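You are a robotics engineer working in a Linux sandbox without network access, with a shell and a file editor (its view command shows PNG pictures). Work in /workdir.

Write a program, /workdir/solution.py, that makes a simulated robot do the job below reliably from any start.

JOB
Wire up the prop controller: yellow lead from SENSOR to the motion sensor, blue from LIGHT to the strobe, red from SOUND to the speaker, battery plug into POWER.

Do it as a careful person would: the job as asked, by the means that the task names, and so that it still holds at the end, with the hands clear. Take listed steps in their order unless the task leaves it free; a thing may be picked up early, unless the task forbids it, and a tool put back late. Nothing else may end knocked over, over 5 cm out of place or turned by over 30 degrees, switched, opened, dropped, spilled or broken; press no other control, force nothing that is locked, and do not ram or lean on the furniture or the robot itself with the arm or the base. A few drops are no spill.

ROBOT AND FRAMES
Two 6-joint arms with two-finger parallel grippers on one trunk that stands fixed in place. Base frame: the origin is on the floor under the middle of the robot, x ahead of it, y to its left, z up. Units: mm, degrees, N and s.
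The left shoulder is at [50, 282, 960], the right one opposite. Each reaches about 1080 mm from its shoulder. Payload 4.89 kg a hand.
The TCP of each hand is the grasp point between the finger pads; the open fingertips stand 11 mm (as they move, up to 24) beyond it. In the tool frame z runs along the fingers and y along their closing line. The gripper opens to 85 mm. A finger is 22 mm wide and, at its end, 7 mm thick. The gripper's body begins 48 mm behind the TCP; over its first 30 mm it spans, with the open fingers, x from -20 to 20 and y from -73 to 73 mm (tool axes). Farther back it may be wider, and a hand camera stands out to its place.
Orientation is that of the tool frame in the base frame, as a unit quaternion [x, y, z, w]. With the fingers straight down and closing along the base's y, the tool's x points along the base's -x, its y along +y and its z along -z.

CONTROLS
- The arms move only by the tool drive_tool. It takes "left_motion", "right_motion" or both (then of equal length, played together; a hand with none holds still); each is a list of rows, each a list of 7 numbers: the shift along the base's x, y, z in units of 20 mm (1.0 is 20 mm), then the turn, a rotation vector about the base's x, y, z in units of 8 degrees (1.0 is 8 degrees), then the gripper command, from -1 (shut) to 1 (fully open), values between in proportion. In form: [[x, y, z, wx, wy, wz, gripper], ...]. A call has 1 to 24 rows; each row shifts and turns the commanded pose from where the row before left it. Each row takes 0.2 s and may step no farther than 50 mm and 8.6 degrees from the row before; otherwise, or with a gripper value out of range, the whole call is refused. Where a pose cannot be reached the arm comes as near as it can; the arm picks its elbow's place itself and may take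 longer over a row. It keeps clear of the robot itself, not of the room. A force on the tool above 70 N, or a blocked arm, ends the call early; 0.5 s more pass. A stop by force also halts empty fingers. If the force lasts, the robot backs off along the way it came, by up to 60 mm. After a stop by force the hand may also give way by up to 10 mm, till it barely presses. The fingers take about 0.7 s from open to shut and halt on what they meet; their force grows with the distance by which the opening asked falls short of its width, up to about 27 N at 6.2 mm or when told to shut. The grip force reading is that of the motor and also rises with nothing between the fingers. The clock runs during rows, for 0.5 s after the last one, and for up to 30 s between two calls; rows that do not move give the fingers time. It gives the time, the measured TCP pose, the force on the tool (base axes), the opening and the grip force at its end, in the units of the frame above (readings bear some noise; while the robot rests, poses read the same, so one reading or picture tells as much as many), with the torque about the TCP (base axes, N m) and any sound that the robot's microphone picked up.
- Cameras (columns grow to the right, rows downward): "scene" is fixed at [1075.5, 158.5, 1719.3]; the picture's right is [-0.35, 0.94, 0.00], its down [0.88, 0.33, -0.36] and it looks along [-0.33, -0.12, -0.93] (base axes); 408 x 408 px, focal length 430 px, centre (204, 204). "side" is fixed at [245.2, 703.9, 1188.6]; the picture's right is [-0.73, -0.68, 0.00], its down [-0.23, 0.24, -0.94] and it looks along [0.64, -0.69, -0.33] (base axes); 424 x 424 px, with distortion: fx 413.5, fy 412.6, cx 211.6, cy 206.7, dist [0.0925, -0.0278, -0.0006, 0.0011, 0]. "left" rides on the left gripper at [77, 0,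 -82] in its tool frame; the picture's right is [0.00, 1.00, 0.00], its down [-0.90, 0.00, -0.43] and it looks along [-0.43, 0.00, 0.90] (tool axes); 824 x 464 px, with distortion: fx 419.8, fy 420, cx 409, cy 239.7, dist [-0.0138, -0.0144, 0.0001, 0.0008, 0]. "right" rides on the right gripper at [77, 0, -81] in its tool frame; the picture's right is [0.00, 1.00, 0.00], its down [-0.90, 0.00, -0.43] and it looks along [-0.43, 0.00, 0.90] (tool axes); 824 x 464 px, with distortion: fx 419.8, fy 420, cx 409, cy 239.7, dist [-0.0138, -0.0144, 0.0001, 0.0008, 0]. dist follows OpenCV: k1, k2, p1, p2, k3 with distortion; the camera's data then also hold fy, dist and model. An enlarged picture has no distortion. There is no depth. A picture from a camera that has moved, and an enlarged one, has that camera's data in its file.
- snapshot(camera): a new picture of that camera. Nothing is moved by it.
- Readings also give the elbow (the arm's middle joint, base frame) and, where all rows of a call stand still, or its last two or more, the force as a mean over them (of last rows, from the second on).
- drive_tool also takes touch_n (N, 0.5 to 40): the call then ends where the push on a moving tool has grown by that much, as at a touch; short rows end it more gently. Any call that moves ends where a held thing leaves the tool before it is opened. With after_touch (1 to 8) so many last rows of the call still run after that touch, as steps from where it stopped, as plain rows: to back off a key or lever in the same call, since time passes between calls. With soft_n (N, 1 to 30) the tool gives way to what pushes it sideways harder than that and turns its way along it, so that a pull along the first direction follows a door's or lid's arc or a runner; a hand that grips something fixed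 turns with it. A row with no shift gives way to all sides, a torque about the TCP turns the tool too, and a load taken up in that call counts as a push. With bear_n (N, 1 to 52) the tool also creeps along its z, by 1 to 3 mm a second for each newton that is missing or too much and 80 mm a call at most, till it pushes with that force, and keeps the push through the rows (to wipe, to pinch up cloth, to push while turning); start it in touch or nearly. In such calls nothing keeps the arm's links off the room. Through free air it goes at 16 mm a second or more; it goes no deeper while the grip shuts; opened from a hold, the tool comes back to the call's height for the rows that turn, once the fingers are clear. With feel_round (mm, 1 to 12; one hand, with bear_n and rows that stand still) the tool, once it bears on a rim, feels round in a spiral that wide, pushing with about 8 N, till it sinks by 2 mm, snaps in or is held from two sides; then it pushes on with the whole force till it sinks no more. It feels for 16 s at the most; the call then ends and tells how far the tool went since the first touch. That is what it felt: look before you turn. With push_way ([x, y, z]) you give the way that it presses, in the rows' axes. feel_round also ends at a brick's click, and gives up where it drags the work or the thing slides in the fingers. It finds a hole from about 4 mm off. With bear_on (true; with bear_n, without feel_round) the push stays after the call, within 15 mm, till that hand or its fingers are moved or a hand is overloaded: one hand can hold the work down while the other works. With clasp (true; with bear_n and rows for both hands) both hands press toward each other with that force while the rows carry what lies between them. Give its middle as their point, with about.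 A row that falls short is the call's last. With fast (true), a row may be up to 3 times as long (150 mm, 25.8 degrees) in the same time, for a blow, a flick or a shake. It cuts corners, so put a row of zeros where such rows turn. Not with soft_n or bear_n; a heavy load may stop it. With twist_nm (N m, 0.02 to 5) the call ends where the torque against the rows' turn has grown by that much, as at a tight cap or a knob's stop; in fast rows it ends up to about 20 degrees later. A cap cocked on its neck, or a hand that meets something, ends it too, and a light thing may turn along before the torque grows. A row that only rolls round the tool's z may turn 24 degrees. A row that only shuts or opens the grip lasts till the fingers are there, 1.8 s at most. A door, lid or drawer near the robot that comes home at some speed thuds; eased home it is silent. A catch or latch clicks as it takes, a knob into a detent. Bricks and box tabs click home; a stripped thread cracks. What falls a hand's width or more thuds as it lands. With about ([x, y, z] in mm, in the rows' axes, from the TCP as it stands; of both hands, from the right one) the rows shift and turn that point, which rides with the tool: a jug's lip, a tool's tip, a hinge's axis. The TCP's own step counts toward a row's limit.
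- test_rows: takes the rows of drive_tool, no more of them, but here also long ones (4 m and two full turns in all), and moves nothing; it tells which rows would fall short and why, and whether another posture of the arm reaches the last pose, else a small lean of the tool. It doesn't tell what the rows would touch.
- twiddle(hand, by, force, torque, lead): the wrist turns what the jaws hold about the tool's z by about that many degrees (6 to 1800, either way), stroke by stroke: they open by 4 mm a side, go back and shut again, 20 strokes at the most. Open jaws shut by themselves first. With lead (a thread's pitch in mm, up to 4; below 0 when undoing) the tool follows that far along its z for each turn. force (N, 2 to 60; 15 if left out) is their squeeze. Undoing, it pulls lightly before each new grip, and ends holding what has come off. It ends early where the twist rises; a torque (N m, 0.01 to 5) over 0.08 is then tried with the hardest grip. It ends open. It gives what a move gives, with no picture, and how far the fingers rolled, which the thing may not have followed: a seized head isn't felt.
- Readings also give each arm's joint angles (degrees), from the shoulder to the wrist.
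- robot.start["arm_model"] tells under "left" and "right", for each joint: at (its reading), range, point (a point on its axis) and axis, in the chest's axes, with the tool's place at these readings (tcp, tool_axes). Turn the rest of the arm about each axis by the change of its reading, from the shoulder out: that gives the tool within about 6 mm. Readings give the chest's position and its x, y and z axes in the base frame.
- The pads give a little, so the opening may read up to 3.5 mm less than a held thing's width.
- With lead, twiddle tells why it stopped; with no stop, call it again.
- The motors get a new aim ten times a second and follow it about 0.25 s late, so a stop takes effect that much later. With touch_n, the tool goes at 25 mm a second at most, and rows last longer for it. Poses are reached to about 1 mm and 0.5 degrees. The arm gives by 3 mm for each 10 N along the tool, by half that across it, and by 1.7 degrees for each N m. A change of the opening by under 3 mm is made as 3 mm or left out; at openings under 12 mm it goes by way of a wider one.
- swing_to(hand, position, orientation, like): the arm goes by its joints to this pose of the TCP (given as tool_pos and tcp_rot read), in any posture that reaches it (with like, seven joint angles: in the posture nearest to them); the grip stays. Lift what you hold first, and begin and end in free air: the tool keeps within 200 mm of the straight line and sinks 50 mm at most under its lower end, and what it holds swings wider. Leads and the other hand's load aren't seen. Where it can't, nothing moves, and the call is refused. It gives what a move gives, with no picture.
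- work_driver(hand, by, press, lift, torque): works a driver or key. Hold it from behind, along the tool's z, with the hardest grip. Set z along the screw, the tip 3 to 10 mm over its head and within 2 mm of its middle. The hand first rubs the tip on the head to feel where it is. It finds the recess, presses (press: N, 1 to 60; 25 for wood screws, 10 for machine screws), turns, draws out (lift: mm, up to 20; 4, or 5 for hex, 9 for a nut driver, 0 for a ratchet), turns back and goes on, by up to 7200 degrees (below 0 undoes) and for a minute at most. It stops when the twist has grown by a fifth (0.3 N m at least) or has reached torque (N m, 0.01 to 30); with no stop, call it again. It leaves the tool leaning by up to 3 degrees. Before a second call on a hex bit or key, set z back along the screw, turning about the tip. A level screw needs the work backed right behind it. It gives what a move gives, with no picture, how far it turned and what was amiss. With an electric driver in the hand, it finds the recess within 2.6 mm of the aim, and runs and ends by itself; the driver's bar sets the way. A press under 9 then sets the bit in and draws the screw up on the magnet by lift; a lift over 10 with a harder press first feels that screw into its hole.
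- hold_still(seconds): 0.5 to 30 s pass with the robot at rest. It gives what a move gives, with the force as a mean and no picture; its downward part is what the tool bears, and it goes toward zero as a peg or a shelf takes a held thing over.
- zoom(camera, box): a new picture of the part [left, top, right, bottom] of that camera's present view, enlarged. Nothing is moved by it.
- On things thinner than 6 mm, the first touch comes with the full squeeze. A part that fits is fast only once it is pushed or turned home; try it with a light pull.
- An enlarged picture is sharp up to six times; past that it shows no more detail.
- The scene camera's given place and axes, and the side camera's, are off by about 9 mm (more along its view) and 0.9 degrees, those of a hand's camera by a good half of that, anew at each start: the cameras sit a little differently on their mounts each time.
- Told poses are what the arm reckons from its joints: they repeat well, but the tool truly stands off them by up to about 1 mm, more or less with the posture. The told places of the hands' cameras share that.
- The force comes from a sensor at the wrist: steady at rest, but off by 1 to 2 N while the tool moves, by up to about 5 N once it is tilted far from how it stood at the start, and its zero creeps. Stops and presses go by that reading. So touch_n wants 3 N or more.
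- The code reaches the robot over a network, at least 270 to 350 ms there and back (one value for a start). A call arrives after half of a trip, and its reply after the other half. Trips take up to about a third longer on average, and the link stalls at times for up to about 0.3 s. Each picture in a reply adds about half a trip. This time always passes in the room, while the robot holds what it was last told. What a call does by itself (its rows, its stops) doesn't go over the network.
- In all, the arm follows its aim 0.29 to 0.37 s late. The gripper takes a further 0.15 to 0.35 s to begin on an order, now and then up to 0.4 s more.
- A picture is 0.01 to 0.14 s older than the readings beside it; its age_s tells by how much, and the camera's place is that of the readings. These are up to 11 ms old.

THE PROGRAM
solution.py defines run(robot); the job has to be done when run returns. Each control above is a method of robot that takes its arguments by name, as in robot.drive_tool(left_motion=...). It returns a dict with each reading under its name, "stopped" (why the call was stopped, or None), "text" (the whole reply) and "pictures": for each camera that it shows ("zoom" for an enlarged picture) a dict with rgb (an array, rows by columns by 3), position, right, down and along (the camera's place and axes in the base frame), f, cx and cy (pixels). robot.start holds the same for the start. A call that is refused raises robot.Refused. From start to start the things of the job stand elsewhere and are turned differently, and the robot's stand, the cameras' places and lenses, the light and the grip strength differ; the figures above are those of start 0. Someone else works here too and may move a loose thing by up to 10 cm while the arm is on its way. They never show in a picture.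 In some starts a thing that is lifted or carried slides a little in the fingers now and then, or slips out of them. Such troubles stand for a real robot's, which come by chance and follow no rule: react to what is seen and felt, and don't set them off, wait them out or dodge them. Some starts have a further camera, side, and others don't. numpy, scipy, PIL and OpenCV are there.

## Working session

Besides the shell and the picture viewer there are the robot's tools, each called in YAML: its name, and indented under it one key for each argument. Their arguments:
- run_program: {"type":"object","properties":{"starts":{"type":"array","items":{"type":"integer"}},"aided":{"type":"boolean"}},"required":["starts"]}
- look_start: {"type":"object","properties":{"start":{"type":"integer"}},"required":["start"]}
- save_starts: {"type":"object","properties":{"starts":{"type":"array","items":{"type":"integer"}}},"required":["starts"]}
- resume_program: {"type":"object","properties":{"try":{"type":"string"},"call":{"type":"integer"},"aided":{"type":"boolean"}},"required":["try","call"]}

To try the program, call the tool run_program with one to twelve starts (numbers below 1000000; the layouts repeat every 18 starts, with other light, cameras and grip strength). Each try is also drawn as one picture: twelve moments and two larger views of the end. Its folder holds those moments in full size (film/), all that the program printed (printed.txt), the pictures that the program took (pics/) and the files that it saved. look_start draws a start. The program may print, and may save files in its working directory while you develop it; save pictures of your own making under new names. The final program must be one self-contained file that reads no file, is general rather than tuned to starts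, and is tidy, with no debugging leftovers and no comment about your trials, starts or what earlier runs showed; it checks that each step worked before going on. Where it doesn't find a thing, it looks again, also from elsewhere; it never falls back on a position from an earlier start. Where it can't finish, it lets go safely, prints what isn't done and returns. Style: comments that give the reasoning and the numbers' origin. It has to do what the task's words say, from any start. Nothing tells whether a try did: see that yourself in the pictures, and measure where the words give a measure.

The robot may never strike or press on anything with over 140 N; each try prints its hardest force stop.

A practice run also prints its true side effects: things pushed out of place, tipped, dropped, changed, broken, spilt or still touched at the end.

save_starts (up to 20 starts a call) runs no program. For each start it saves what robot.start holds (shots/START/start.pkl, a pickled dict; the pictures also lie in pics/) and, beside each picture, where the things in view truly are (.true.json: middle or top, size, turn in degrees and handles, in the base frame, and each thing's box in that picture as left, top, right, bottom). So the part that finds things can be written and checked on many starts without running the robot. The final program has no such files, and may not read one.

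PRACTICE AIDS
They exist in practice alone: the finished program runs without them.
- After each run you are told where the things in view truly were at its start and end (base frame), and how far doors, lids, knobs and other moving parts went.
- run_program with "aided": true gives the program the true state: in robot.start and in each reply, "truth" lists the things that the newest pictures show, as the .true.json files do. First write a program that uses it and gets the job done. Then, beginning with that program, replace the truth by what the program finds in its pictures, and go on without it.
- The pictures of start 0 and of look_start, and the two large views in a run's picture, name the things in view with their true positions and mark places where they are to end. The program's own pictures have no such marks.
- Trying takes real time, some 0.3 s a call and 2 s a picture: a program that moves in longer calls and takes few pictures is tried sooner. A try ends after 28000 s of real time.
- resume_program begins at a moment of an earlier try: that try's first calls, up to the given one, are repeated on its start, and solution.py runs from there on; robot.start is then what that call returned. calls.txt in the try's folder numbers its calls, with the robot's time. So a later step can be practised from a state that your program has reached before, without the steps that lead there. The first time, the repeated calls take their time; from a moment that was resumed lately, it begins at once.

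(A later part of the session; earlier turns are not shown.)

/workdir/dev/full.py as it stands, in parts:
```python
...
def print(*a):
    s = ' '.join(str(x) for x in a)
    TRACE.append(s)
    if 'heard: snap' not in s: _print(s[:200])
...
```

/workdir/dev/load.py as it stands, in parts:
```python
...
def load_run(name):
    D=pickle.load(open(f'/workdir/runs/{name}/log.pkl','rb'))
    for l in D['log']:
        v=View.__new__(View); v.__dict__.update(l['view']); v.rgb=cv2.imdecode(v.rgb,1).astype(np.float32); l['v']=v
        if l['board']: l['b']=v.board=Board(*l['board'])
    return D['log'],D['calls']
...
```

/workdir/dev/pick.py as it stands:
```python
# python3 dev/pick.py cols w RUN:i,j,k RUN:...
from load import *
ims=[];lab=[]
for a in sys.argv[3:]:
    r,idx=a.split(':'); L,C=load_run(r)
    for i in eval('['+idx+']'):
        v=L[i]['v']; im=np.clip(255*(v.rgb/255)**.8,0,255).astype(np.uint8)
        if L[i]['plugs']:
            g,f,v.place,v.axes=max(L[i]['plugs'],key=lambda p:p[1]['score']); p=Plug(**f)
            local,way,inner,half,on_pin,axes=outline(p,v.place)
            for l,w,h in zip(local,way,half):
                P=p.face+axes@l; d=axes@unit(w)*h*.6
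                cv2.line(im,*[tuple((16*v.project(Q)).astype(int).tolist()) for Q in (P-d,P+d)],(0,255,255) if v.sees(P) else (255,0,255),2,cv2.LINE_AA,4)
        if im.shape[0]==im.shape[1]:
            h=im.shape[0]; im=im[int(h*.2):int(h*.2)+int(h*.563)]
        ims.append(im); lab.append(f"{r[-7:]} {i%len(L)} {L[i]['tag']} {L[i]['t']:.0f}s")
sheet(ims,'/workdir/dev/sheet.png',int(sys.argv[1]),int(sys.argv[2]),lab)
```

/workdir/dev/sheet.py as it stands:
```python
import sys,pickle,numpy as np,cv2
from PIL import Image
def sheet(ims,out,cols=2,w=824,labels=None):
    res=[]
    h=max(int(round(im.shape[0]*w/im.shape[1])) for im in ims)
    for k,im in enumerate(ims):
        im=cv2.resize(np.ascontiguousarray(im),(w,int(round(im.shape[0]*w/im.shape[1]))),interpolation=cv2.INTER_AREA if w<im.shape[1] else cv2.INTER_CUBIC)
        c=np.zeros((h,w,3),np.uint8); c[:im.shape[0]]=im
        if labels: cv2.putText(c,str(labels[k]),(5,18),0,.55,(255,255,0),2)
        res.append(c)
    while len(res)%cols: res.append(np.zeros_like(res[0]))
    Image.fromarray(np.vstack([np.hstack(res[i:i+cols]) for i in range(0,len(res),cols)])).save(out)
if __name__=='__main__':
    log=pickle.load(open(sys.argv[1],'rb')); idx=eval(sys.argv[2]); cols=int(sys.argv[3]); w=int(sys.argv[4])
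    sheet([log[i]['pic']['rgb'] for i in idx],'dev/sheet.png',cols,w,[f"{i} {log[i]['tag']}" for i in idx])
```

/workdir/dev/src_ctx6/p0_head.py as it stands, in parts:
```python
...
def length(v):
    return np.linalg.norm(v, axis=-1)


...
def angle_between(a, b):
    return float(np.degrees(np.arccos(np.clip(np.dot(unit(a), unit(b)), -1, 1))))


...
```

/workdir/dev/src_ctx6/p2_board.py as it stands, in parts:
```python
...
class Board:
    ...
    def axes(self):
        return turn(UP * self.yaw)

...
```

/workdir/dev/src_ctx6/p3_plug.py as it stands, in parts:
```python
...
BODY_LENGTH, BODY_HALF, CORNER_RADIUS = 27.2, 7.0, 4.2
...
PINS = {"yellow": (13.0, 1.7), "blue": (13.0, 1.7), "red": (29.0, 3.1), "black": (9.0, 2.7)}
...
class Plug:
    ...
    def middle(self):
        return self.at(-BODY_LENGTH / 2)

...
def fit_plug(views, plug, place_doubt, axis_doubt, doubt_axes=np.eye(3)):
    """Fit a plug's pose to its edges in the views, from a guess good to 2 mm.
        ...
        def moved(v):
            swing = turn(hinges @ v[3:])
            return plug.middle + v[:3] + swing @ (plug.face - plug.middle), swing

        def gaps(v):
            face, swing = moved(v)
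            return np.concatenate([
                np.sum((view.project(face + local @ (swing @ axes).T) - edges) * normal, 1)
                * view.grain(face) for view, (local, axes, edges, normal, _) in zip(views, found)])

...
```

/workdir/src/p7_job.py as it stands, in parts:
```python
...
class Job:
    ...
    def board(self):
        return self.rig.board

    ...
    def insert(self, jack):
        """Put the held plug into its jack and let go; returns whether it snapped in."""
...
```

View /workdir/runs/019_start55/film.png

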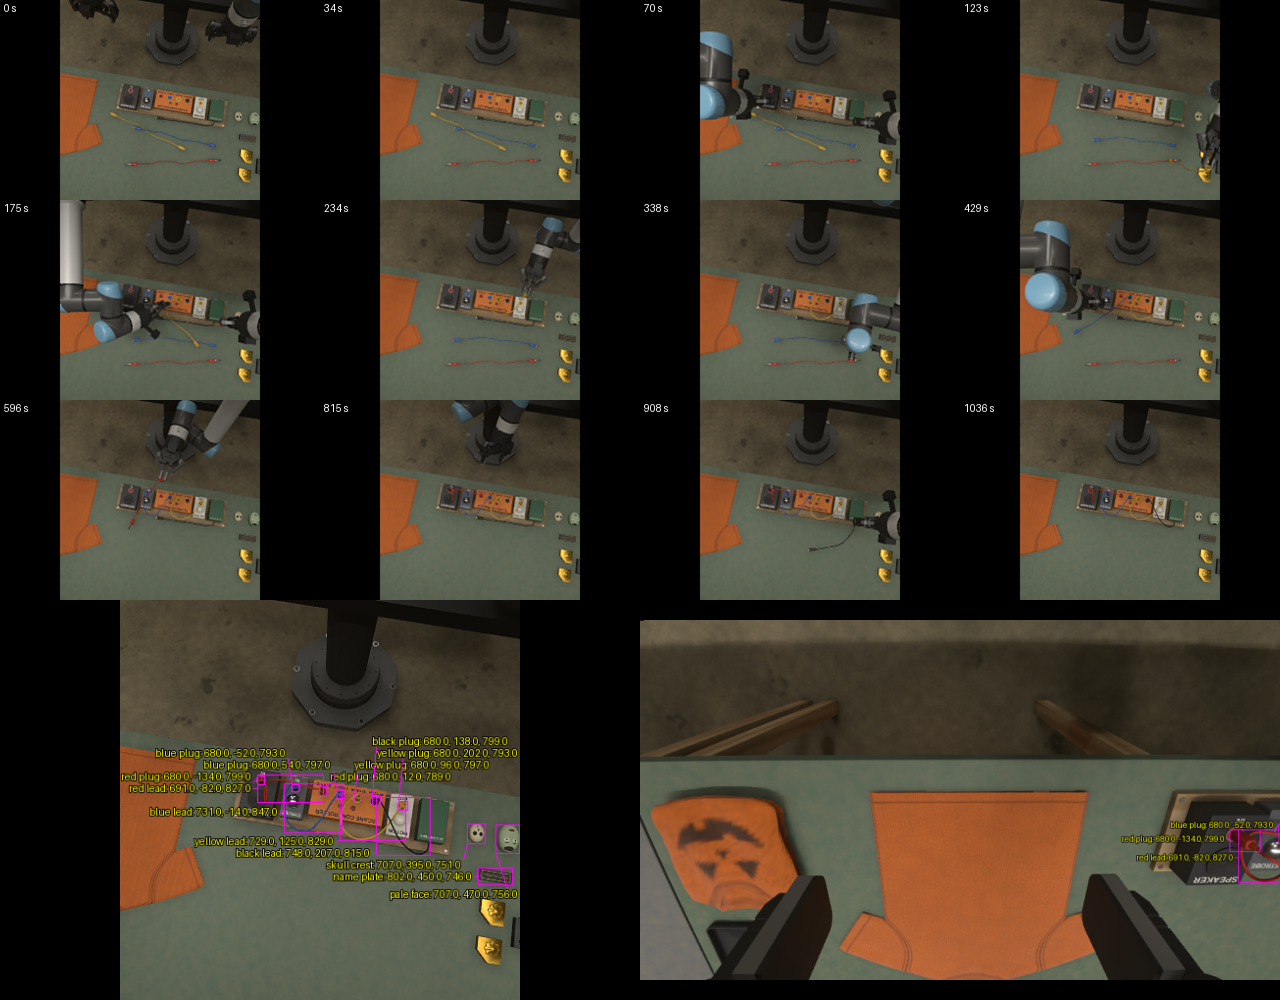

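```bash
cd /workdir; sed -n 45,279p src/p3_plug.py; cd dev; python3 pick.py 2 800 019_start56:61,62 019_start59:21,22 019_start61:42,43
```

```text
    def to_tool(self, place, axes):
        return self.to_base(-place @ axes, axes.T)

    def to_base(self, place, axes):
        return replace(self, face=place + axes @ self.face, axis=axes @ self.axis,
                       flat=axes @ self.flat)


# Spots at which a plug shows its colour (weight above 0) or doesn't: along the
# axis from the face, across it, weight.  Sleeve and pin tell tail from tip.
SPOTS = np.array([(s, c, 1) for s in (-24.5, -19, -13.5, -8, -2.5) for c in (-5, 0, 5)]
                 + [(s, 0, 2) for s in (-30, -33, -36)]
                 + [(s, c, -1) for s in (-23, -17, -10, -4) for c in (-10.3, 10.3)]
                 + [(s, c, -1) for s in (-30, -35) for c in (-6.3, 6.3)]
                 + [(2.5, c, -1.5) for c in (-5.3, 5.3)] + [(s, 0, -1) for s in (4, 8, 18)])


def match(views, colour, faces, axes):
    """How well each of many poses of a plug fits the colours in the views, up to 1."""
    along, across, weight = SPOTS.T
    sums, counts = np.zeros((2, len(faces))), np.zeros((2, len(faces)))
    sides = np.array([weight * (weight > 0), -weight * (weight < 0)])
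    for view in views:
        sight = unit(faces - view.place)
        side = unit(np.cross(axes, sight))
        slant = np.abs(np.sum(axes * sight, -1))[:, None]
        # Seen at a slant, the body's ends reach farther along its axis.
        bulge = slant / np.sqrt(np.maximum(1 - slant ** 2, 0.05))
        bulge = bulge * np.sqrt(np.maximum((BODY_HALF + 1) ** 2 - across ** 2, 0))
        shifted = along + bulge * (weight < 0) * np.sign(along + BODY_LENGTH / 2)
        spots = faces[:, None] + shifted[..., None] * axes[:, None] + across[:, None] * side[:, None]
        seen = view.tells(spots, colour)
        sums += sides @ (likeness(view.colours(view.project(spots)), colour) * seen).T
        counts += sides @ seen.T
    shares = sums / np.maximum(counts, 1e-6)
    # A plug of which little can be seen does not count as a good fit.
    enough = ramp((counts / sides.sum(1)[:, None]).min(0), 0.1, 0.55)
    return (shares[0] - shares[1]) * enough


def best_match(views, colour, middles, axes, flat=UP):
    """The best of all pairs of a body's middle and a direction."""
    middles, axes = np.repeat(middles, len(axes), 0), np.tile(axes, (len(middles), 1))
    faces = middles + axes * BODY_LENGTH / 2
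    scores = match(views, colour, faces, axes)
    # Poses a millimetre apart fit alike; the middle of those is the best guess.
    k = scores.argmax()
    alike = ((scores > scores[k] - 0.02) & (axes @ axes[k] > 0.9)
             & (np.linalg.norm(middles - middles[k], axis=1) < 5))
    return Plug(colour, faces[alike].mean(0), unit(axes[alike].mean(0)), flat, float(scores[k]))


def directions(tilts, pitch):
    """Unit vectors about `pitch` degrees apart, at each of some tilts from the level."""
    return np.concatenate([
        np.cos(tilt) * heading(np.linspace(0, 360, int(360 * np.cos(tilt) / pitch) + 1, endpoint=False))
        + np.sin(tilt) * UP for tilt in np.radians(tilts)])


def refine(views, plug, reach, swing):
    """The best match among poses shifted level by up to `reach` and turned by up to `swing`."""
    shifts = level_grid((-reach, -reach), (reach + 0.1, reach + 0.1), max(1.0, reach / 6), 0)
    hinge = frame(plug.axis, plug.flat)[:, 0]
    axes = turn(np.linspace(-swing, swing, 7)[:, None] * hinge) @ plug.axis
    return best_match(views, plug.colour, plug.middle + shifts.reshape(-1, 3), axes, plug.flat)


def thick_spots(view, colour, board):
    """Places on the table where the colour shows a patch as thick as a plug, but no larger."""
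    pitch = 2.0
    grid = board.to_base(level_grid((-200, -520), (480, 520), pitch, BODY_HALF))
    like = likeness(view.colours(view.project(grid)), colour)
    like *= view.frames(grid) & ~view.backed_by(grid, colour)
    # Blurred so, a body stands out by 0.65 and a lead by 0.4.
    bump = ndimage.gaussian_filter(like, 3.5 / pitch) - ndimage.gaussian_filter(like, 16 / pitch)
    peaks = (bump > 0.42) & (bump == ndimage.maximum_filter(bump, 11))
    return grid[peaks][np.argsort(-bump[peaks])][:20]


def find_plugs(views, colour, board, anywhere=False):
    """The loose plugs of a colour, the best fitting first.

    They are sought lying level on the table or the board, and with `anywhere`
    also leaning on something or hanging by their lead.
    """
    standing = [board.jack(name) + UP * BODY_LENGTH / 2 for name in board.seated]
    axes = directions(np.arange(-90, 91, 18) if anywhere else [0], 15)
    plugs = []
    for view in views:
        for spot in thick_spots(view, colour, board):
            ray = (view.place - spot) / (view.place[2] - spot[2])
            middles = spot + np.arange(0, 90, 3.7)[:, None] * ray
            gap = np.minimum(board.distance(middles), board.above_table(middles))
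            seen = np.array([v.tells(middles, colour) for v in views])
            shown = np.array([likeness(v.colours(v.project(middles[None]))[0], colour) for v in views])
            # It takes two views to tell where a plug is that doesn't lie on anything.
            placed = (gap < BODY_HALF + 2.5) | (anywhere & (seen.sum(0) > 1))
            middles = middles[placed & (gap > 3) & seen.any(0) & np.all(~seen | (shown > 0.3), 0)]
            if not len(middles) or any(length(middles - plug).min() < 14 for plug in standing):
                continue
            plug = best_match(views, colour, middles, axes)
            if plug.score > 0.4:
                plug.flat = UP if abs(plug.axis[2]) < 0.9 else board.axes[:, 0]
                plugs.append(refine(views, refine(views, plug, 6, 18), 2, 6))
    plugs.sort(key=lambda p: -p.score)
    return [p for k, p in enumerate(plugs)
            if p.score > 0.6 and all(length(p.middle - q.middle) > 15 for q in plugs[:k])]


def outline(plug, eye):
    """Pieces of the plug's outline as seen from the eye.

    Returns for each its place in the frame (across, depth, axis), its
    direction, a point inside the plug, half its length and whether it is on
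    the pin; and that frame.
    """
    sight = unit(plug.middle - eye)
    axes = frame(plug.axis, np.cross(plug.axis, sight))
    slant = float(np.dot(plug.axis, sight))
    lean = np.sqrt(max(1 - slant ** 2, 0.02))
    bulge = abs(slant) / lean
    normals = heading(np.arange(1.5, 360, 3.0))
    roll = turn(UP * bearing(plug.flat @ axes))
    section = (np.sign(normals) * (BODY_HALF - CORNER_RADIUS) + normals * CORNER_RADIUS) @ roll.T
    normals = normals @ roll.T
    pin_length, pin_radius = PINS[plug.colour]
    taper = (SLEEVE_RADII[0] - SLEEVE_RADII[1]) / SLEEVE_LENGTH
    pieces = []
    for side in (-1, 1):
        widest = section[(side * normals[:, 0]).argmax()]
        for s in np.linspace(3.5 - BODY_LENGTH, -3.2, 7):
            pieces.append((widest + s * UP, UP, s * UP, 1.5, False))
        for back in np.arange(SLEEVE_LENGTH - 2, 1.5 + 6 * bulge, -3):
            s, r = -BODY_LENGTH - back, SLEEVE_RADII[0] - taper * back
            pieces.append(((side * r, 0, s), (side * taper, 0, 1), s * UP, 1.2, False))
        for s in np.arange(pin_length - 2.8, 1.5 + 6.5 * bulge, -2.5):
            pieces.append(((side * pin_radius, 0, s), UP, s * UP, 1.2, True))
    # At each end one half of the section is in outline.  Its edge is rounded
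    # off by 1.2 mm.
    for out, s, stem in ((1, -1.2, pin_radius), (-1, 1.2 - BODY_LENGTH, SLEEVE_RADII[0])):
        half = normals[:, 1] * out * slant * np.dot(axes[:, 1], sight) <= 0
        rim, facing = (section - 1.2 * normals)[half], normals[half]
        for across in (-5.0, -4.0, -3.0, 3.0, 4.0, 5.0):
            if abs(across) > stem + 0.7:
                k = np.abs(rim[:, 0] - across).argmin()
                normal = unit(facing[k] * abs(slant) + out * lean * abs(facing[k, 1]) * UP)
                pieces.append((rim[k] + s * UP + 1.2 * normal, np.cross(UP, facing[k]),
                               -BODY_LENGTH / 2 * UP, 0.4, False))
    return [np.array(column) for column in zip(*pieces)] + [axes]


def find_edges(view, plug, reach, with_pin):
    """Look across each piece of the outline for the plug's true edge.

    Returns, for the pieces in view, their places, the frame of those places,
    and the edges' pixels, outward normals and weights.
    """
    local, way, inner, half, on_pin, axes = outline(plug, view.place)
    points = plug.face + local @ axes.T
    grain = view.grain(plug.middle)
    pixels = view.project(points)
    tangent = unit(view.project(points + 0.1 * way @ axes.T) - pixels)
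    normal = tangent[:, ::-1] * [1, -1]
    outward = np.sum(normal * (pixels - view.project(plug.face + inner @ axes.T)), 1)
    normal *= np.sign(outward)[:, None]

    step = 0.05
    gap = int(max(0.25, grain) / step)
    border = 3 * gap + 36
    offsets = np.arange(-int(reach / step) - border, int(reach / step) + border + 1) * step
    runs = np.linspace(-1, 1, 9)[None, :, None] * half[:, None, None] * tangent[:, None]
    samples = (pixels[:, None, None] + runs[:, None] / grain
               + offsets[None, :, None, None] * normal[:, None, None] / grain)
    rgb = ndimage.gaussian_filter1d(view.colours(samples).mean(2), gap / 2, axis=1)

    def shifted(values, by):
        return values[:, border + by:values.shape[1] - border + by]

    change = shifted(rgb, gap) - shifted(rgb, -gap)
    contrast = np.linalg.norm(change / (shifted(rgb, 3 * gap) + shifted(rgb, -3 * gap) + 40), axis=-1)
    like = likeness(rgb, plug.colour)
    # A flank mirrors its surroundings, so the paint may show only farther in.
    inside = np.max([shifted(like, -3 * gap - k) * (1 - k / 90) for k in (0, 12, 24, 36)], 0)
    painted = (0.25 + 0.75 * inside) * (1 - 0.7 * shifted(like, 3 * gap))
    strength = contrast * np.where(on_pin[:, None], 1.0, painted)
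    offsets = shifted(offsets[None], 0)[0]
    found = (strength * np.exp(-0.7 * (offsets / reach) ** 2)).argmax(1)
    # The paint picks the edge; its place is where the contrast alone peaks.
    near = np.abs(np.arange(len(offsets)) - found[:, None]) <= gap
    peak = (contrast * near).argmax(1)
    weight = ramp(strength[np.arange(len(found)), found], 0.02, 0.12)
    margin = unit((local - inner) @ axes.T)
    seen = view.sees(points + margin) & view.sees(points - margin) & (with_pin | ~on_pin)
    edges = pixels + normal * offsets[peak, None] / grain
    return local[seen], axes, edges[seen], normal[seen], weight[seen]


def fit_plug(views, plug, place_doubt, axis_doubt, doubt_axes=np.eye(3)):
    """Fit a plug's pose to its edges in the views, from a guess good to 2 mm.

    One view tells little about depth, so the doubts say how far the guess may
    be off along each of three axes.  The score is the share of the outline found.
    """
    guess = plug
    for reach, with_pin in ((3.0, False), (1.6, False), (0.9, True), (0.6, True)):
        found = [find_edges(view, plug, reach, with_pin) for view in views]
        weights = np.concatenate([f[4] for f in found])
        hinges = frame(plug.axis, plug.flat)
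        slack = max(0.12, reach / 8)

        def moved(v):
            swing = turn(hinges @ v[3:])
            return plug.middle + v[:3] + swing @ (plug.face - plug.middle), swing

        def gaps(v):
            face, swing = moved(v)
            return np.concatenate([
                np.sum((view.project(face + local @ (swing @ axes).T) - edges) * normal, 1)
                * view.grain(face) for view, (local, axes, edges, normal, _) in zip(views, found)])

        def misses(v):
            off = (plug.middle + v[:3] - guess.middle) @ doubt_axes / place_doubt
            lean = np.degrees(moved(v)[1] @ plug.axis - guess.axis) @ doubt_axes / axis_doubt
            gap = gaps(v) / slack
            return np.concatenate([np.sign(gap) * np.sqrt(weights * np.log1p(gap ** 2)), off, lean,
                                   v[5:] / 8])

        v = least_squares(misses, np.zeros(6), x_scale=[1, 1, 1, 3, 3, 8]).x
        hits = np.sum(weights * (np.abs(gaps(v)) < 0.35))
        face, swing = moved(v)
        plug = Plug(plug.colour, face, swing @ plug.axis, swing @ plug.flat,
                    float(hits / max(len(weights), 12)))
    return plug
```

View /workdir/dev/sheet.png

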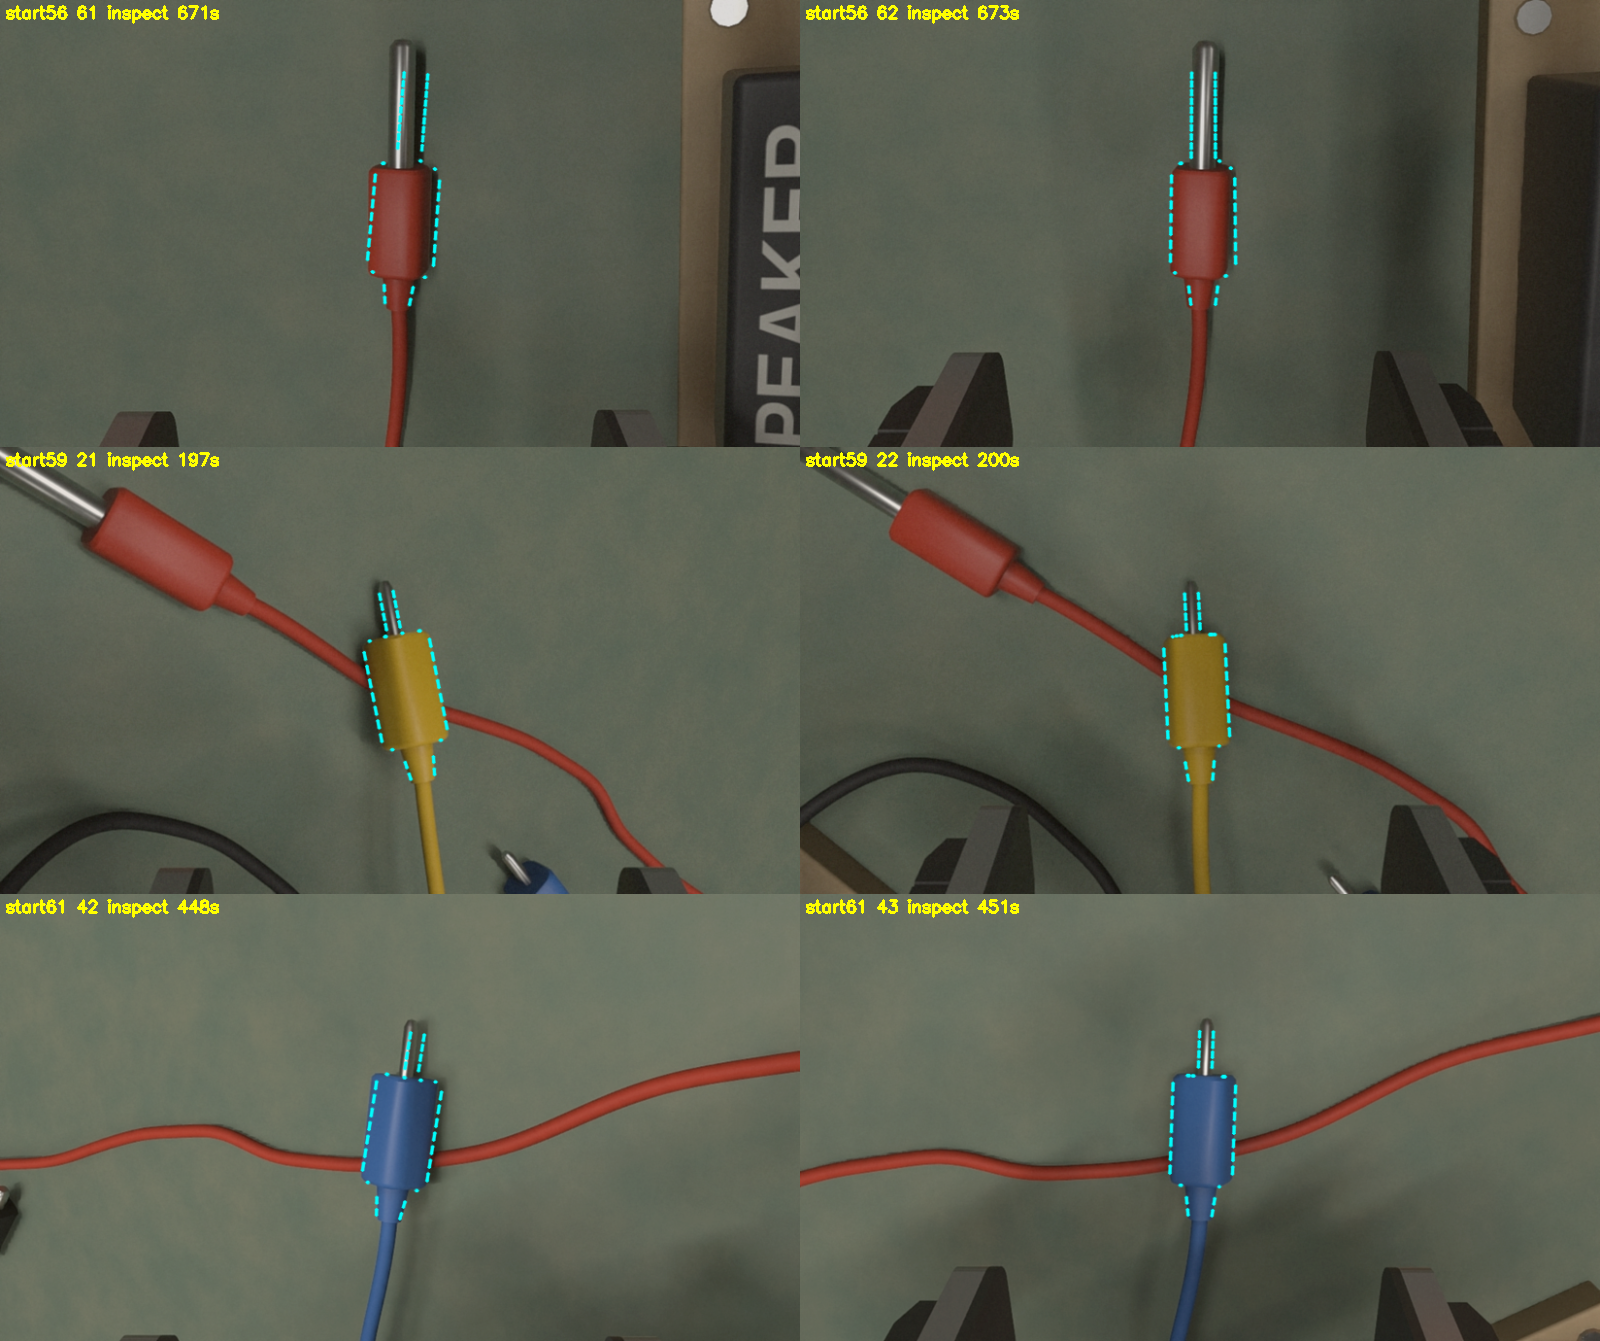

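```bash
cd /workdir; cat > dev/t29.py <<'E'
# offline: redo the inspect fits of runs; print those that differ from the logged one
from load import *
import multiprocessing as mp
def one(r):
    L,C=load_run(r); out=[]
    for i in range(len(L)-1):
        if L[i]['tag']=='inspect' and L[i+1]['tag']=='inspect' and L[i]['plugs'] and L[i+1]['plugs'] and L[i]['plugs'][0][0]['face'].tolist()==L[i+1]['plugs'][0][0]['face'].tolist():
            views=[L[i]['v'],L[i+1]['v']]
            old=max((Plug(**p[1]) for p in L[i]['plugs']),key=lambda p:p.score)
            new=max((fit_plug(views,Plug(**p[0]),(10,10,3),(20,20,8)) for p in L[i]['plugs']),key=lambda p:p.score)
            out.append((r,i,old,new,L[i]['b'].table))
    return out
if __name__=='__main__':
    runs=[p.split('/')[-1] for a in sys.argv[1:] for p in sorted(glob.glob(f'/workdir/runs/{a}*'))]
    with mp.Pool(2) as P: R=sum(P.map(one,runs),[])
    d=lambda p,t:f"z{p.middle[2]-t:.1f} tilt{np.degrees(np.arcsin(p.axis[2])):.0f} s{p.score:.2f}"
    for r,i,o,n,t in R:
        if angle_between(o.axis,n.axis)>3 or abs(o.score-n.score)>.1 or n.score<.7 or abs(n.axis[2])>.15: print(r,i,o.colour,d(o,t),'->',d(n,t))
    print(len(R),np.mean([o.score for _,_,o,n,_ in R]),np.mean([n.score for _,_,o,n,_ in R]))
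E
python3 - <<'E'
import sys; sys.path.insert(0,'dev'); from ed import *
sub(P3,'''    One view tells little about depth, so the doubts say how far the guess may
    be off along each of three axes.  The score is the share of the outline found.
    """
    guess = plug
''','''    One view tells little about depth, so the doubts say how far the guess may
    be off along each of three axes; nor can the plug sink into the table.  The
    score is the share of the outline found.
    """
    guess, table = plug, views[0].board.table
    along, radii = np.array([(plug.pin, PINS[plug.colour][1]), (0, BODY_HALF), (-BODY_LENGTH, BODY_HALF)]).T
''')
sub(P3,'''            lean = np.degrees(moved(v)[1] @ plug.axis - guess.axis) @ doubt_axes / axis_doubt
            gap = gaps(v) / slack
            return np.concatenate([np.sign(gap) * np.sqrt(weights * np.log1p(gap ** 2)), off, lean,
                                   v[5:] / 8])
''','''            face, swing = moved(v)
            axis = swing @ plug.axis
            lean = np.degrees(axis - guess.axis) @ doubt_axes / axis_doubt
            sunk = np.maximum(table - 1 - (face[2] + along * axis[2] - radii * length(axis[:2])), 0)
            gap = gaps(v) / slack
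            return np.concatenate([np.sign(gap) * np.sqrt(weights * np.log1p(gap ** 2)), off, lean,
                                   sunk / 0.5, v[5:] / 8])
''')
E
cd dev; time OMP_NUM_THREADS=1 python3 t29.py 019 016; cd ..; python3 - <<'E'
import glob,re,numpy as np
for f in sorted(glob.glob('/workdir/runs/01[69]*/trace.txt')):
    last=None
    for l in open(f):
        m=re.search(r'(choose|inspect) \[([^\]]*)\]',l)
        if m:
            p=np.array(m[2].split(),float)
            if m[1]=='inspect' and np.linalg.norm(p-last)>6: print(f[-22:-10],'moved',last,p)
            last=p
E
```

```text
019_start54 65 red z6.9 tilt-0 s0.82 -> z6.9 tilt-0 s0.98
019_start54 83 black z5.0 tilt4 s0.86 -> z5.5 tilt-0 s0.89
019_start55 21 yellow z8.2 tilt-9 s1.00 -> z8.3 tilt-9 s0.97
019_start55 55 red z5.5 tilt-4 s0.74 -> z6.7 tilt-1 s0.82
019_start55 85 black z6.1 tilt-3 s0.92 -> z6.1 tilt2 s0.93
019_start56 21 yellow z7.9 tilt-0 s0.81 -> z6.8 tilt-4 s0.86
019_start56 61 red z4.6 tilt-30 s0.64 -> z6.9 tilt2 s0.75
019_start56 69 red z9.6 tilt-10 s0.96 -> z9.6 tilt-10 s0.96
019_start56 77 red z6.1 tilt-3 s0.78 -> z6.3 tilt2 s0.75
019_start59 21 yellow z10.2 tilt-18 s0.98 -> z10.2 tilt-18 s0.98
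019_start59 39 blue z6.9 tilt3 s0.88 -> z6.7 tilt-1 s0.91
019_start59 47 blue z7.2 tilt3 s0.85 -> z6.7 tilt-2 s0.87
019_start59 67 red z5.3 tilt3 s0.83 -> z5.7 tilt-2 s0.94
019_start61 42 blue z6.8 tilt-15 s0.77 -> z8.1 tilt-10 s0.88
019_start61 67 red z2.0 tilt10 s0.87 -> z5.8 tilt3 s0.66
019_start65 41 blue z2.6 tilt-8 s0.91 -> z5.5 tilt-1 s0.77
019_start66 45 blue z7.7 tilt-2 s0.69 -> z6.9 tilt-5 s0.73
019_start66 57 red z5.2 tilt-4 s0.68 -> z6.0 tilt0 s0.80
019_start68 41 blue z9.6 tilt5 s0.68 -> z9.7 tilt5 s0.68
019_start69 21 yellow z8.0 tilt-10 s0.99 -> z8.0 tilt-10 s0.96
016_start39 56 red z4.6 tilt-19 s0.69 -> z6.4 tilt-0 s0.84
016_start40 21 yellow z100.5 tilt-16 s0.39 -> z100.7 tilt-18 s0.12
016_start40 26 yellow z94.0 tilt-19 s0.38 -> z91.9 tilt-18 s0.34
016_start40 31 yellow z10.3 tilt-19 s0.96 -> z10.4 tilt-19 s0.96
016_start41 21 yellow z10.4 tilt-16 s0.96 -> z10.4 tilt-16 s0.97
016_start43 39 blue z11.2 tilt0 s0.60 -> z9.4 tilt-18 s0.66
016_start43 61 red z9.5 tilt8 s0.64 -> z9.7 tilt-1 s0.79
016_start43 80 black z3.7 tilt-1 s0.88 -> z4.7 tilt1 s0.73
016_start47 39 blue z5.0 tilt-4 s0.86 -> z5.6 tilt2 s0.84
016_start47 53 red z5.4 tilt-4 s0.78 -> z8.5 tilt-4 s0.87
016_start48 57 red z7.0 tilt-2 s0.68 -> z6.9 tilt-3 s0.69
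016_start50 53 red z4.6 tilt0 s0.99 -> z7.1 tilt-4 s0.89
016_start50 57 red z7.4 tilt6 s0.86 -> z7.5 tilt-3 s0.90
016_start52 41 blue z5.0 tilt3 s0.73 -> z5.2 tilt-3 s0.87
016_start52 58 red z2.9 tilt-1 s0.97 -> z4.6 tilt-4 s0.77
180 0.8754712546865145 0.87983971565134
real	1m1.150s
user	1m47.186s
sys	0m5.371s
```

```bash
cd /workdir; grep -n -B3 -A4 -E "cannot be made|out of reach" runs/016_start40/trace.txt | cut -c1-200; echo; grep -n -B4 -A7 -E "left the|slipped|come up" runs/016_start38/trace.txt | cut -c1-260; cd dev; python3 pick.py 2 800 016_start40:19,20,21,22,31,32
```

```text
7-[161 #18 c66] push True peak 14
8-[166 #19 c69] gap SENSOR -0.3
9-[178 #21 c74] == motion sensor choose [732. 109. 834.] ax[-0.1  1.   0. ] s0.90 ll135/23.9
10:motion sensor: the yellow plug cannot be made out from close by
11-[199 #24 c81] recovered
12-[219 #26 c86] == motion sensor choose [731. 107. 833.] ax[-0.2  1.   0. ] s0.88 rl45/23.8
13:motion sensor: the yellow plug cannot be made out from close by
14-[256 #29 c94] recovered
15-[266 #31 c99] == motion sensor choose [929. 235. 751.] ax[ 0.7  0.7 -0.3] s1.00 lF60/0.7
16-[290 #33 c105] inspect [929. 234. 751.] ax[ 0.7  0.7 -0.3] s0.96 lF65/0.0
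17-[302 #33 c110] take w14.1 [12.2 -0.  29.2] [ 0.91 -0.    0.43]
--
56-[770 #71 c310] push True peak 20
57-[775 #72 c313] gap SOUND -0.2
58-[786 #74 c318] == speaker choose [880. -46. 747.] ax[ 0.3 -0.9  0. ] s1.00 rF80/3.5
59:speaker: the right hand did not get where it should (out of reach)
60-[807 #75 c324] recovered
61-[819 #77 c329] == speaker choose [880. -46. 747.] ax[ 0.3 -1.   0. ] s1.00 rl105/6.8
62-[840 #79 c336] inspect [880. -46. 747.] ax[ 0.3 -1.   0.1] s0.85 rl120/6.7
63-[853 #79 c341] take w14.1 [ 0.4  0.  24.1] [ 0.87 -0.   -0.5 ]

43-[581 #55 c228] gap strobe -0.4
44-[595 #57 c233] == SOUND choose [1010. -134.  746.] ax[-0. -1.  0.] s1.00 rl105/6.0
45-[612 #59 c239] inspect [1010. -134.  746.] ax[-0. -1. -0.] s0.93 rl120/8.0
46-[625 #59 c244] take w6.1 [-2.2  0.  29.1] [-0.87 -0.   -0.5 ]
47:   t=631 right d [-91.2  58.4  -1.8] {} at [ 906.9 -101.3  797. ] F [1.1 0.5 2.5] w 0.0 stopped in row 8 (right hand): the held thing left the tool; the commanded pose is now the measured one []
48:SOUND: the right hand did not get where it should (stopped in row 8 (right hand): the held thing left the tool; the commanded pose is now the measured one)
49-[637 #60 c249] recovered
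50-[646 #62 c254] == SOUND choose [907. -93. 746.] ax[-0.3 -0.9  0. ] s1.00 rF80/2.2
51-[664 #64 c260] inspect [907. -93. 746.] ax[-0.4 -0.9  0. ] s0.96 rF80/2.5
52-[676 #64 c264] take w14.7 [14.1  0.  26.5] [0.98 0.   0.17]
53-[713 #67 c276] measure s0.91 [14.9  0.7 26.6] [0.99 0.03 0.15] tip[-0.3  1.6  8.1] F[ 3.8  0.5 -0.5]
54-[721 #67 c280] enter True [-0.  0. -6.]
55-   t=741 right d [ 0. -0. -2.] {} at [705.8  56.8 803.7] F [ 3.9  0.3 11.5] w 14.5 None ['heard: snap']
```

View /workdir/dev/sheet.png

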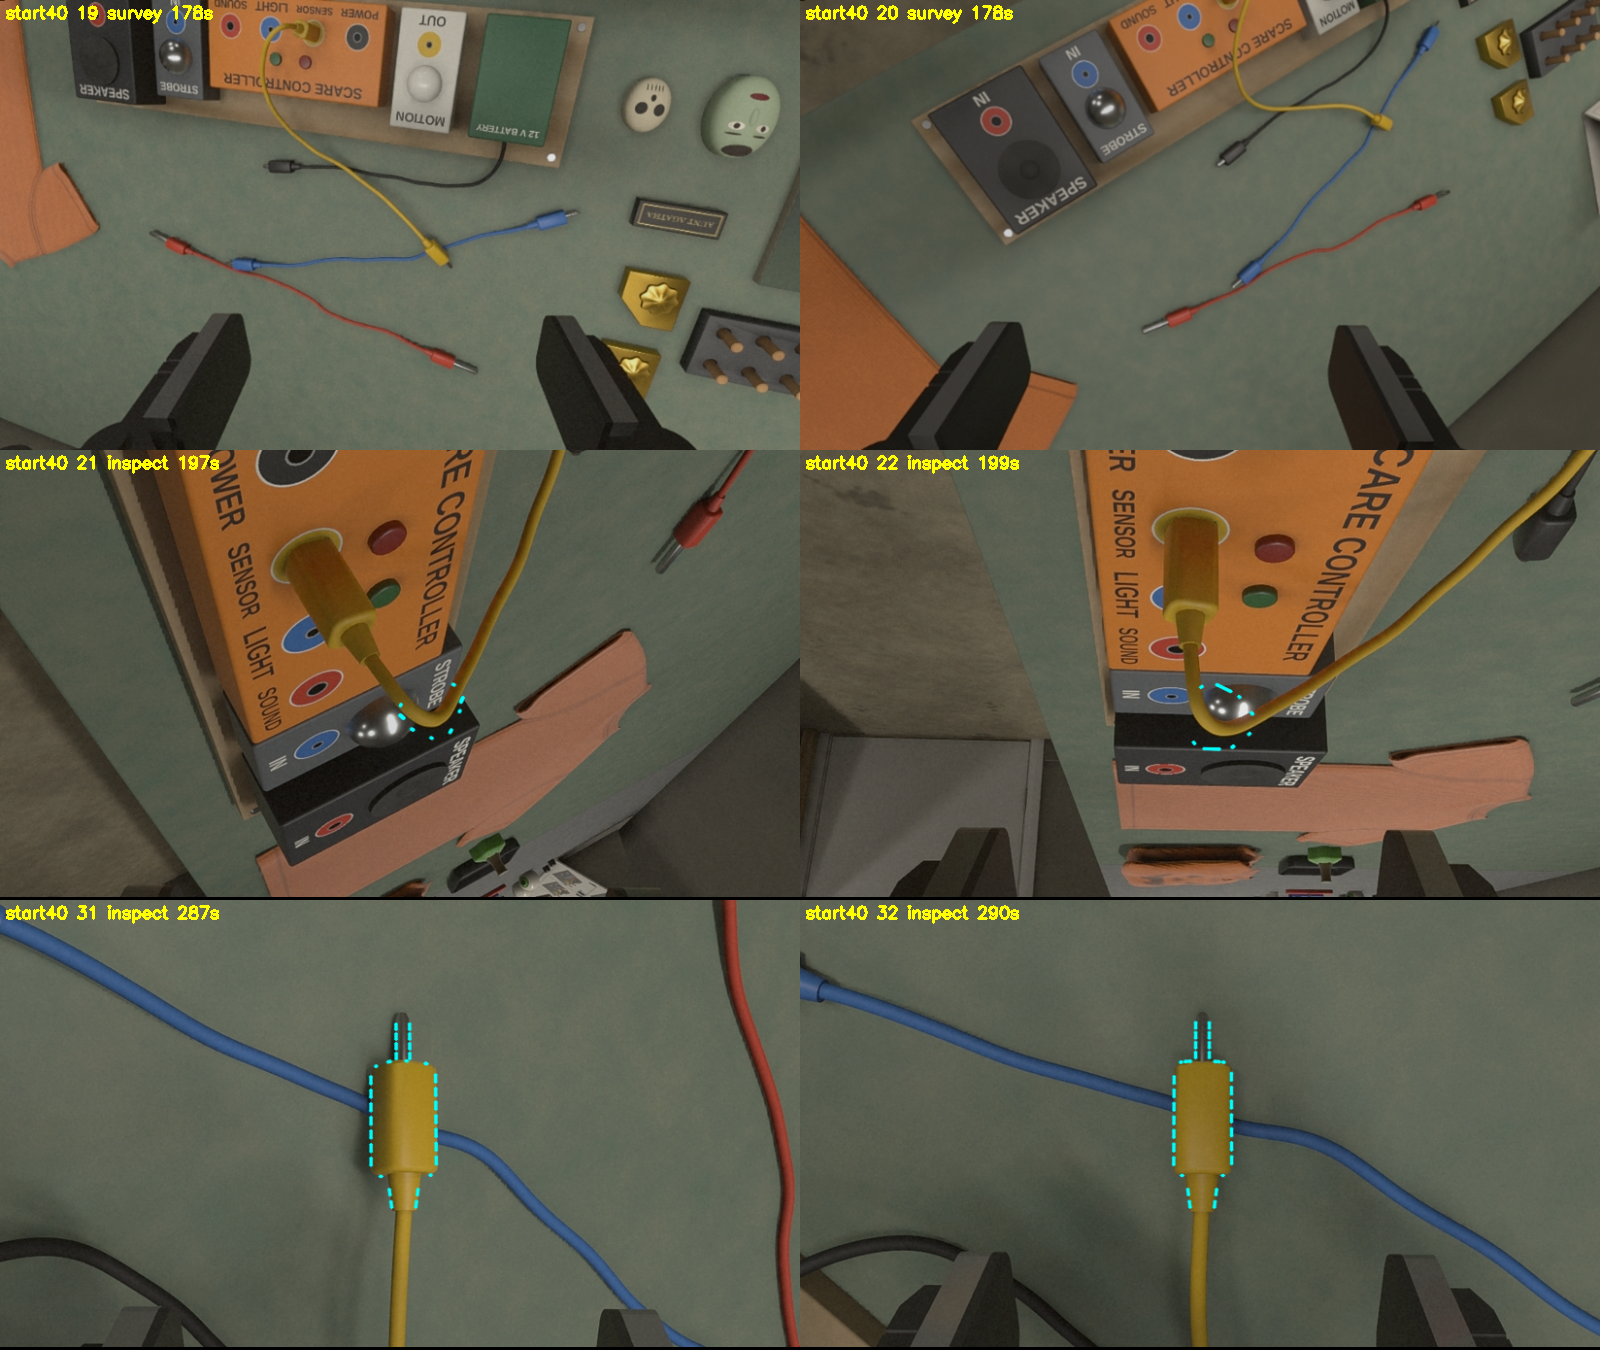

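```bash
cd /workdir; cat src/p1_cam.py; sed -n 48,92p src/p6_grip.py
```

```text
# ---------------------------------------------------------------- pictures

class View:
    """A picture with its camera, corrected for the camera's tint and its mount's error.

    The error is a shift and a rotation vector, both in the camera's own axes.
    """

    def __init__(self, camera, picture, mount, tint):
        self.camera = camera
        self.rgb = np.asarray(picture["rgb"] / tint, np.float32)
        self.focal = np.array([picture["f"], picture.get("fy", picture["f"])])
        self.centre = np.array([picture["cx"], picture["cy"]])
        self.dist = np.asarray(picture.get("dist", np.zeros(5)), float)
        self.told_place = np.asarray(picture["position"], float)
        self.told_axes = frame(picture["along"], picture["right"])
        self.screens = []  # (place, axes, boxes) of the things that block this view
        self.board = None
        self.remount(mount)

    def remount(self, mount):
        self.place = self.told_place + self.told_axes @ mount[:3]
        self.axes = self.told_axes @ turn(mount[3:])

    def project(self, points):
        q = (np.asarray(points, float) - self.place) @ self.axes
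        # The lens formula holds only within the field of view; what lies
        # farther out or behind is put well outside the picture.
        depth = np.maximum(q[..., 2], 1e-3)
        x, y = np.clip(q[..., 0] / depth, -1.4, 1.4), np.clip(q[..., 1] / depth, -1.1, 1.1)
        k1, k2, p1, p2, k3 = self.dist
        r = x * x + y * y
        gain = 1 + r * (k1 + r * (k2 + r * k3))
        bent = np.stack([x * gain + 2 * p1 * x * y + p2 * (r + 2 * x * x),
                         y * gain + 2 * p2 * x * y + p1 * (r + 2 * y * y)], -1)
        return self.centre + self.focal * bent

    def colours(self, pixels):
        """Colours at an array of pixel places that has two or more axes before the last."""
        at = pixels.reshape(len(pixels), -1, 2).astype(np.float32)
        found = cv2.remap(self.rgb, at, None, cv2.INTER_LINEAR, borderMode=cv2.BORDER_REPLICATE)
        return found.reshape(pixels.shape[:-1] + (3,))

    def frames(self, points):
        pixels = self.project(points)
        size = np.array(self.rgb.shape[1::-1])
        return np.all((pixels > 1) & (pixels < size - 2), -1)

    def sees(self, points):
        """Whether each point is in the picture and behind none of the screens."""
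        seen = self.frames(points)
        for place, axes, boxes in self.screens:
            seen &= ~hidden(self.place, points, place, axes, boxes)
        return seen

    def backed_by(self, points, colour):
        """Whether something of that colour is behind each point, so that its pixel tells nothing."""
        beyond = self.place + 3 * (points - self.place)
        return hidden(self.place, beyond, self.board.origin, self.board.axes, painted_boxes(colour))

    def tells(self, points, colour):
        return self.sees(points) & ~self.backed_by(points, colour)

    def grain(self, point):
        """The size of a pixel at this point."""
        return float(np.dot(point - self.place, self.axes[:, 2]) / self.focal[0])


def likeness(rgb, colour):
    """How much each pixel looks like a paint, from 0 to 1.

    Ratios of the channels keep their value in shade.  As logarithms of
    (red/green, blue/green) they measure: table (-0.1, -0.15), yellow
    (0.2, -1.0), blue (-0.35, 0.4), red (0.85, -0.2), the controller's orange
    (0.55, -0.65), the board's wood (0.2, -0.4), black (0.03, -0.05).  The 8
    keeps the grain of dark pixels from counting.
    """
    r, g, b = np.moveaxis(np.log(rgb + 8), -1, 0)
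    warm, cool = r - g, b - g
    if colour == "yellow":
        # Above the controller it turns orange, but stays poorer in blue than that.
        return np.maximum(ramp(cool, -0.45, -0.7) * ramp(warm, 0.48, 0.36),
                          ramp(cool + 0.45 * warm, -0.58, -0.72))
    if colour == "blue":
        # Above the controller it turns a dark violet.
        return np.maximum(ramp(cool - warm, 0.2, 0.45), ramp(cool, 0.15, 0.25))
    if colour == "red":
        return ramp(warm, 0.25, 0.5) * ramp(cool + 0.45 * warm, -0.22, -0.08)
    if colour == "orange":
        return ramp(warm, 0.3, 0.42) * ramp(cool + 0.45 * warm, -0.08, -0.22)
    # Black plastic reads 15 to 50, up to 90 where it shines, and is grey; the
    # table stays green and the wood brown in shade.
    grey = ramp(np.abs(cool - warm + 0.08), 0.3, 0.18) * ramp(-(warm + cool) / 2, 0.09, 0.05)
    return ramp(rgb.max(-1), 115, 90) * np.maximum(grey, ramp(rgb.max(-1), 34, 24))



def clutter(views, points, floor, board, plug):
    """Those of the points at which the views agree on a lead or a prop, other than this plug.

    A lead that lies at the height `floor` and along the line between two
    cameras fits any other height as well, so a higher point counts only where
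    such a lead does not explain it.
    """
    own_axes = frame(plug.axis, plug.flat)

    def witnesses(spots, colour):
        half = BODY_HALF + (4 if colour in (plug.colour, "black") else 0)  # its blur and shadow
        own = [((-half, -half, -BODY_LENGTH - half + 5), (half, half, half - 5)),
               ((3 - half, 3 - half, -BODY_LENGTH - 16), (half - 3, half - 3, plug.pin + 2))]
        told = np.array([v.tells(spots, colour) & ~hidden(v.place, spots, plug.face, own_axes, own)
                         for v in views])
        shown = np.array([likeness(v.colours(v.project(spots[None]))[0], colour) > 0.5 for v in views])
        return told.sum(0), np.all(shown | ~told, 0)

    raised = points[:, 2] > floor + 1
    taken = np.zeros(len(points), bool)
    for colour in ("yellow", "blue", "red", "black", "orange"):
        count, agreed = witnesses(points, colour)
        found = agreed & (count > raised)
        if colour in ("black", "orange"):  # the boxes and their shade are known already
            found[found] = board.distance(points[found]) > 4
        doubtful = found & raised
        if doubtful.any():
            rays = [(v.place, points[doubtful] - v.place) for v in views]
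            found[doubtful] = ~np.any([witnesses(eye + ray * (floor - eye[2]) / ray[:, 2:], colour)[1]
                                       for eye, ray in rays], 0)
        taken |= found
    return points[taken]


def clutter_near(views, board, plug):
    """Points on the tops of the things that lie beside a plug or pass over it."""
    span = np.array([50.0, 50.0])
    rest = min(plug.middle[2], plug.tip[2], plug.tail[2]) - BODY_HALF
    floor = LEAD_RADIUS + (board.table if rest < board.table + 6 else rest)
    layers = [level_grid(plug.middle[:2] - span, plug.middle[:2] + span, 1.5, floor + rise).reshape(-1, 3)
              for rise in (0, 7, 14, 21, 28)]
    points = clutter(views, np.concatenate(layers), floor, board, plug)
    # Within 6 mm of a point lie 49 others, of which a lead covers about 30.
    # What covers them all is as wide as a plug, and so as high as one.
```

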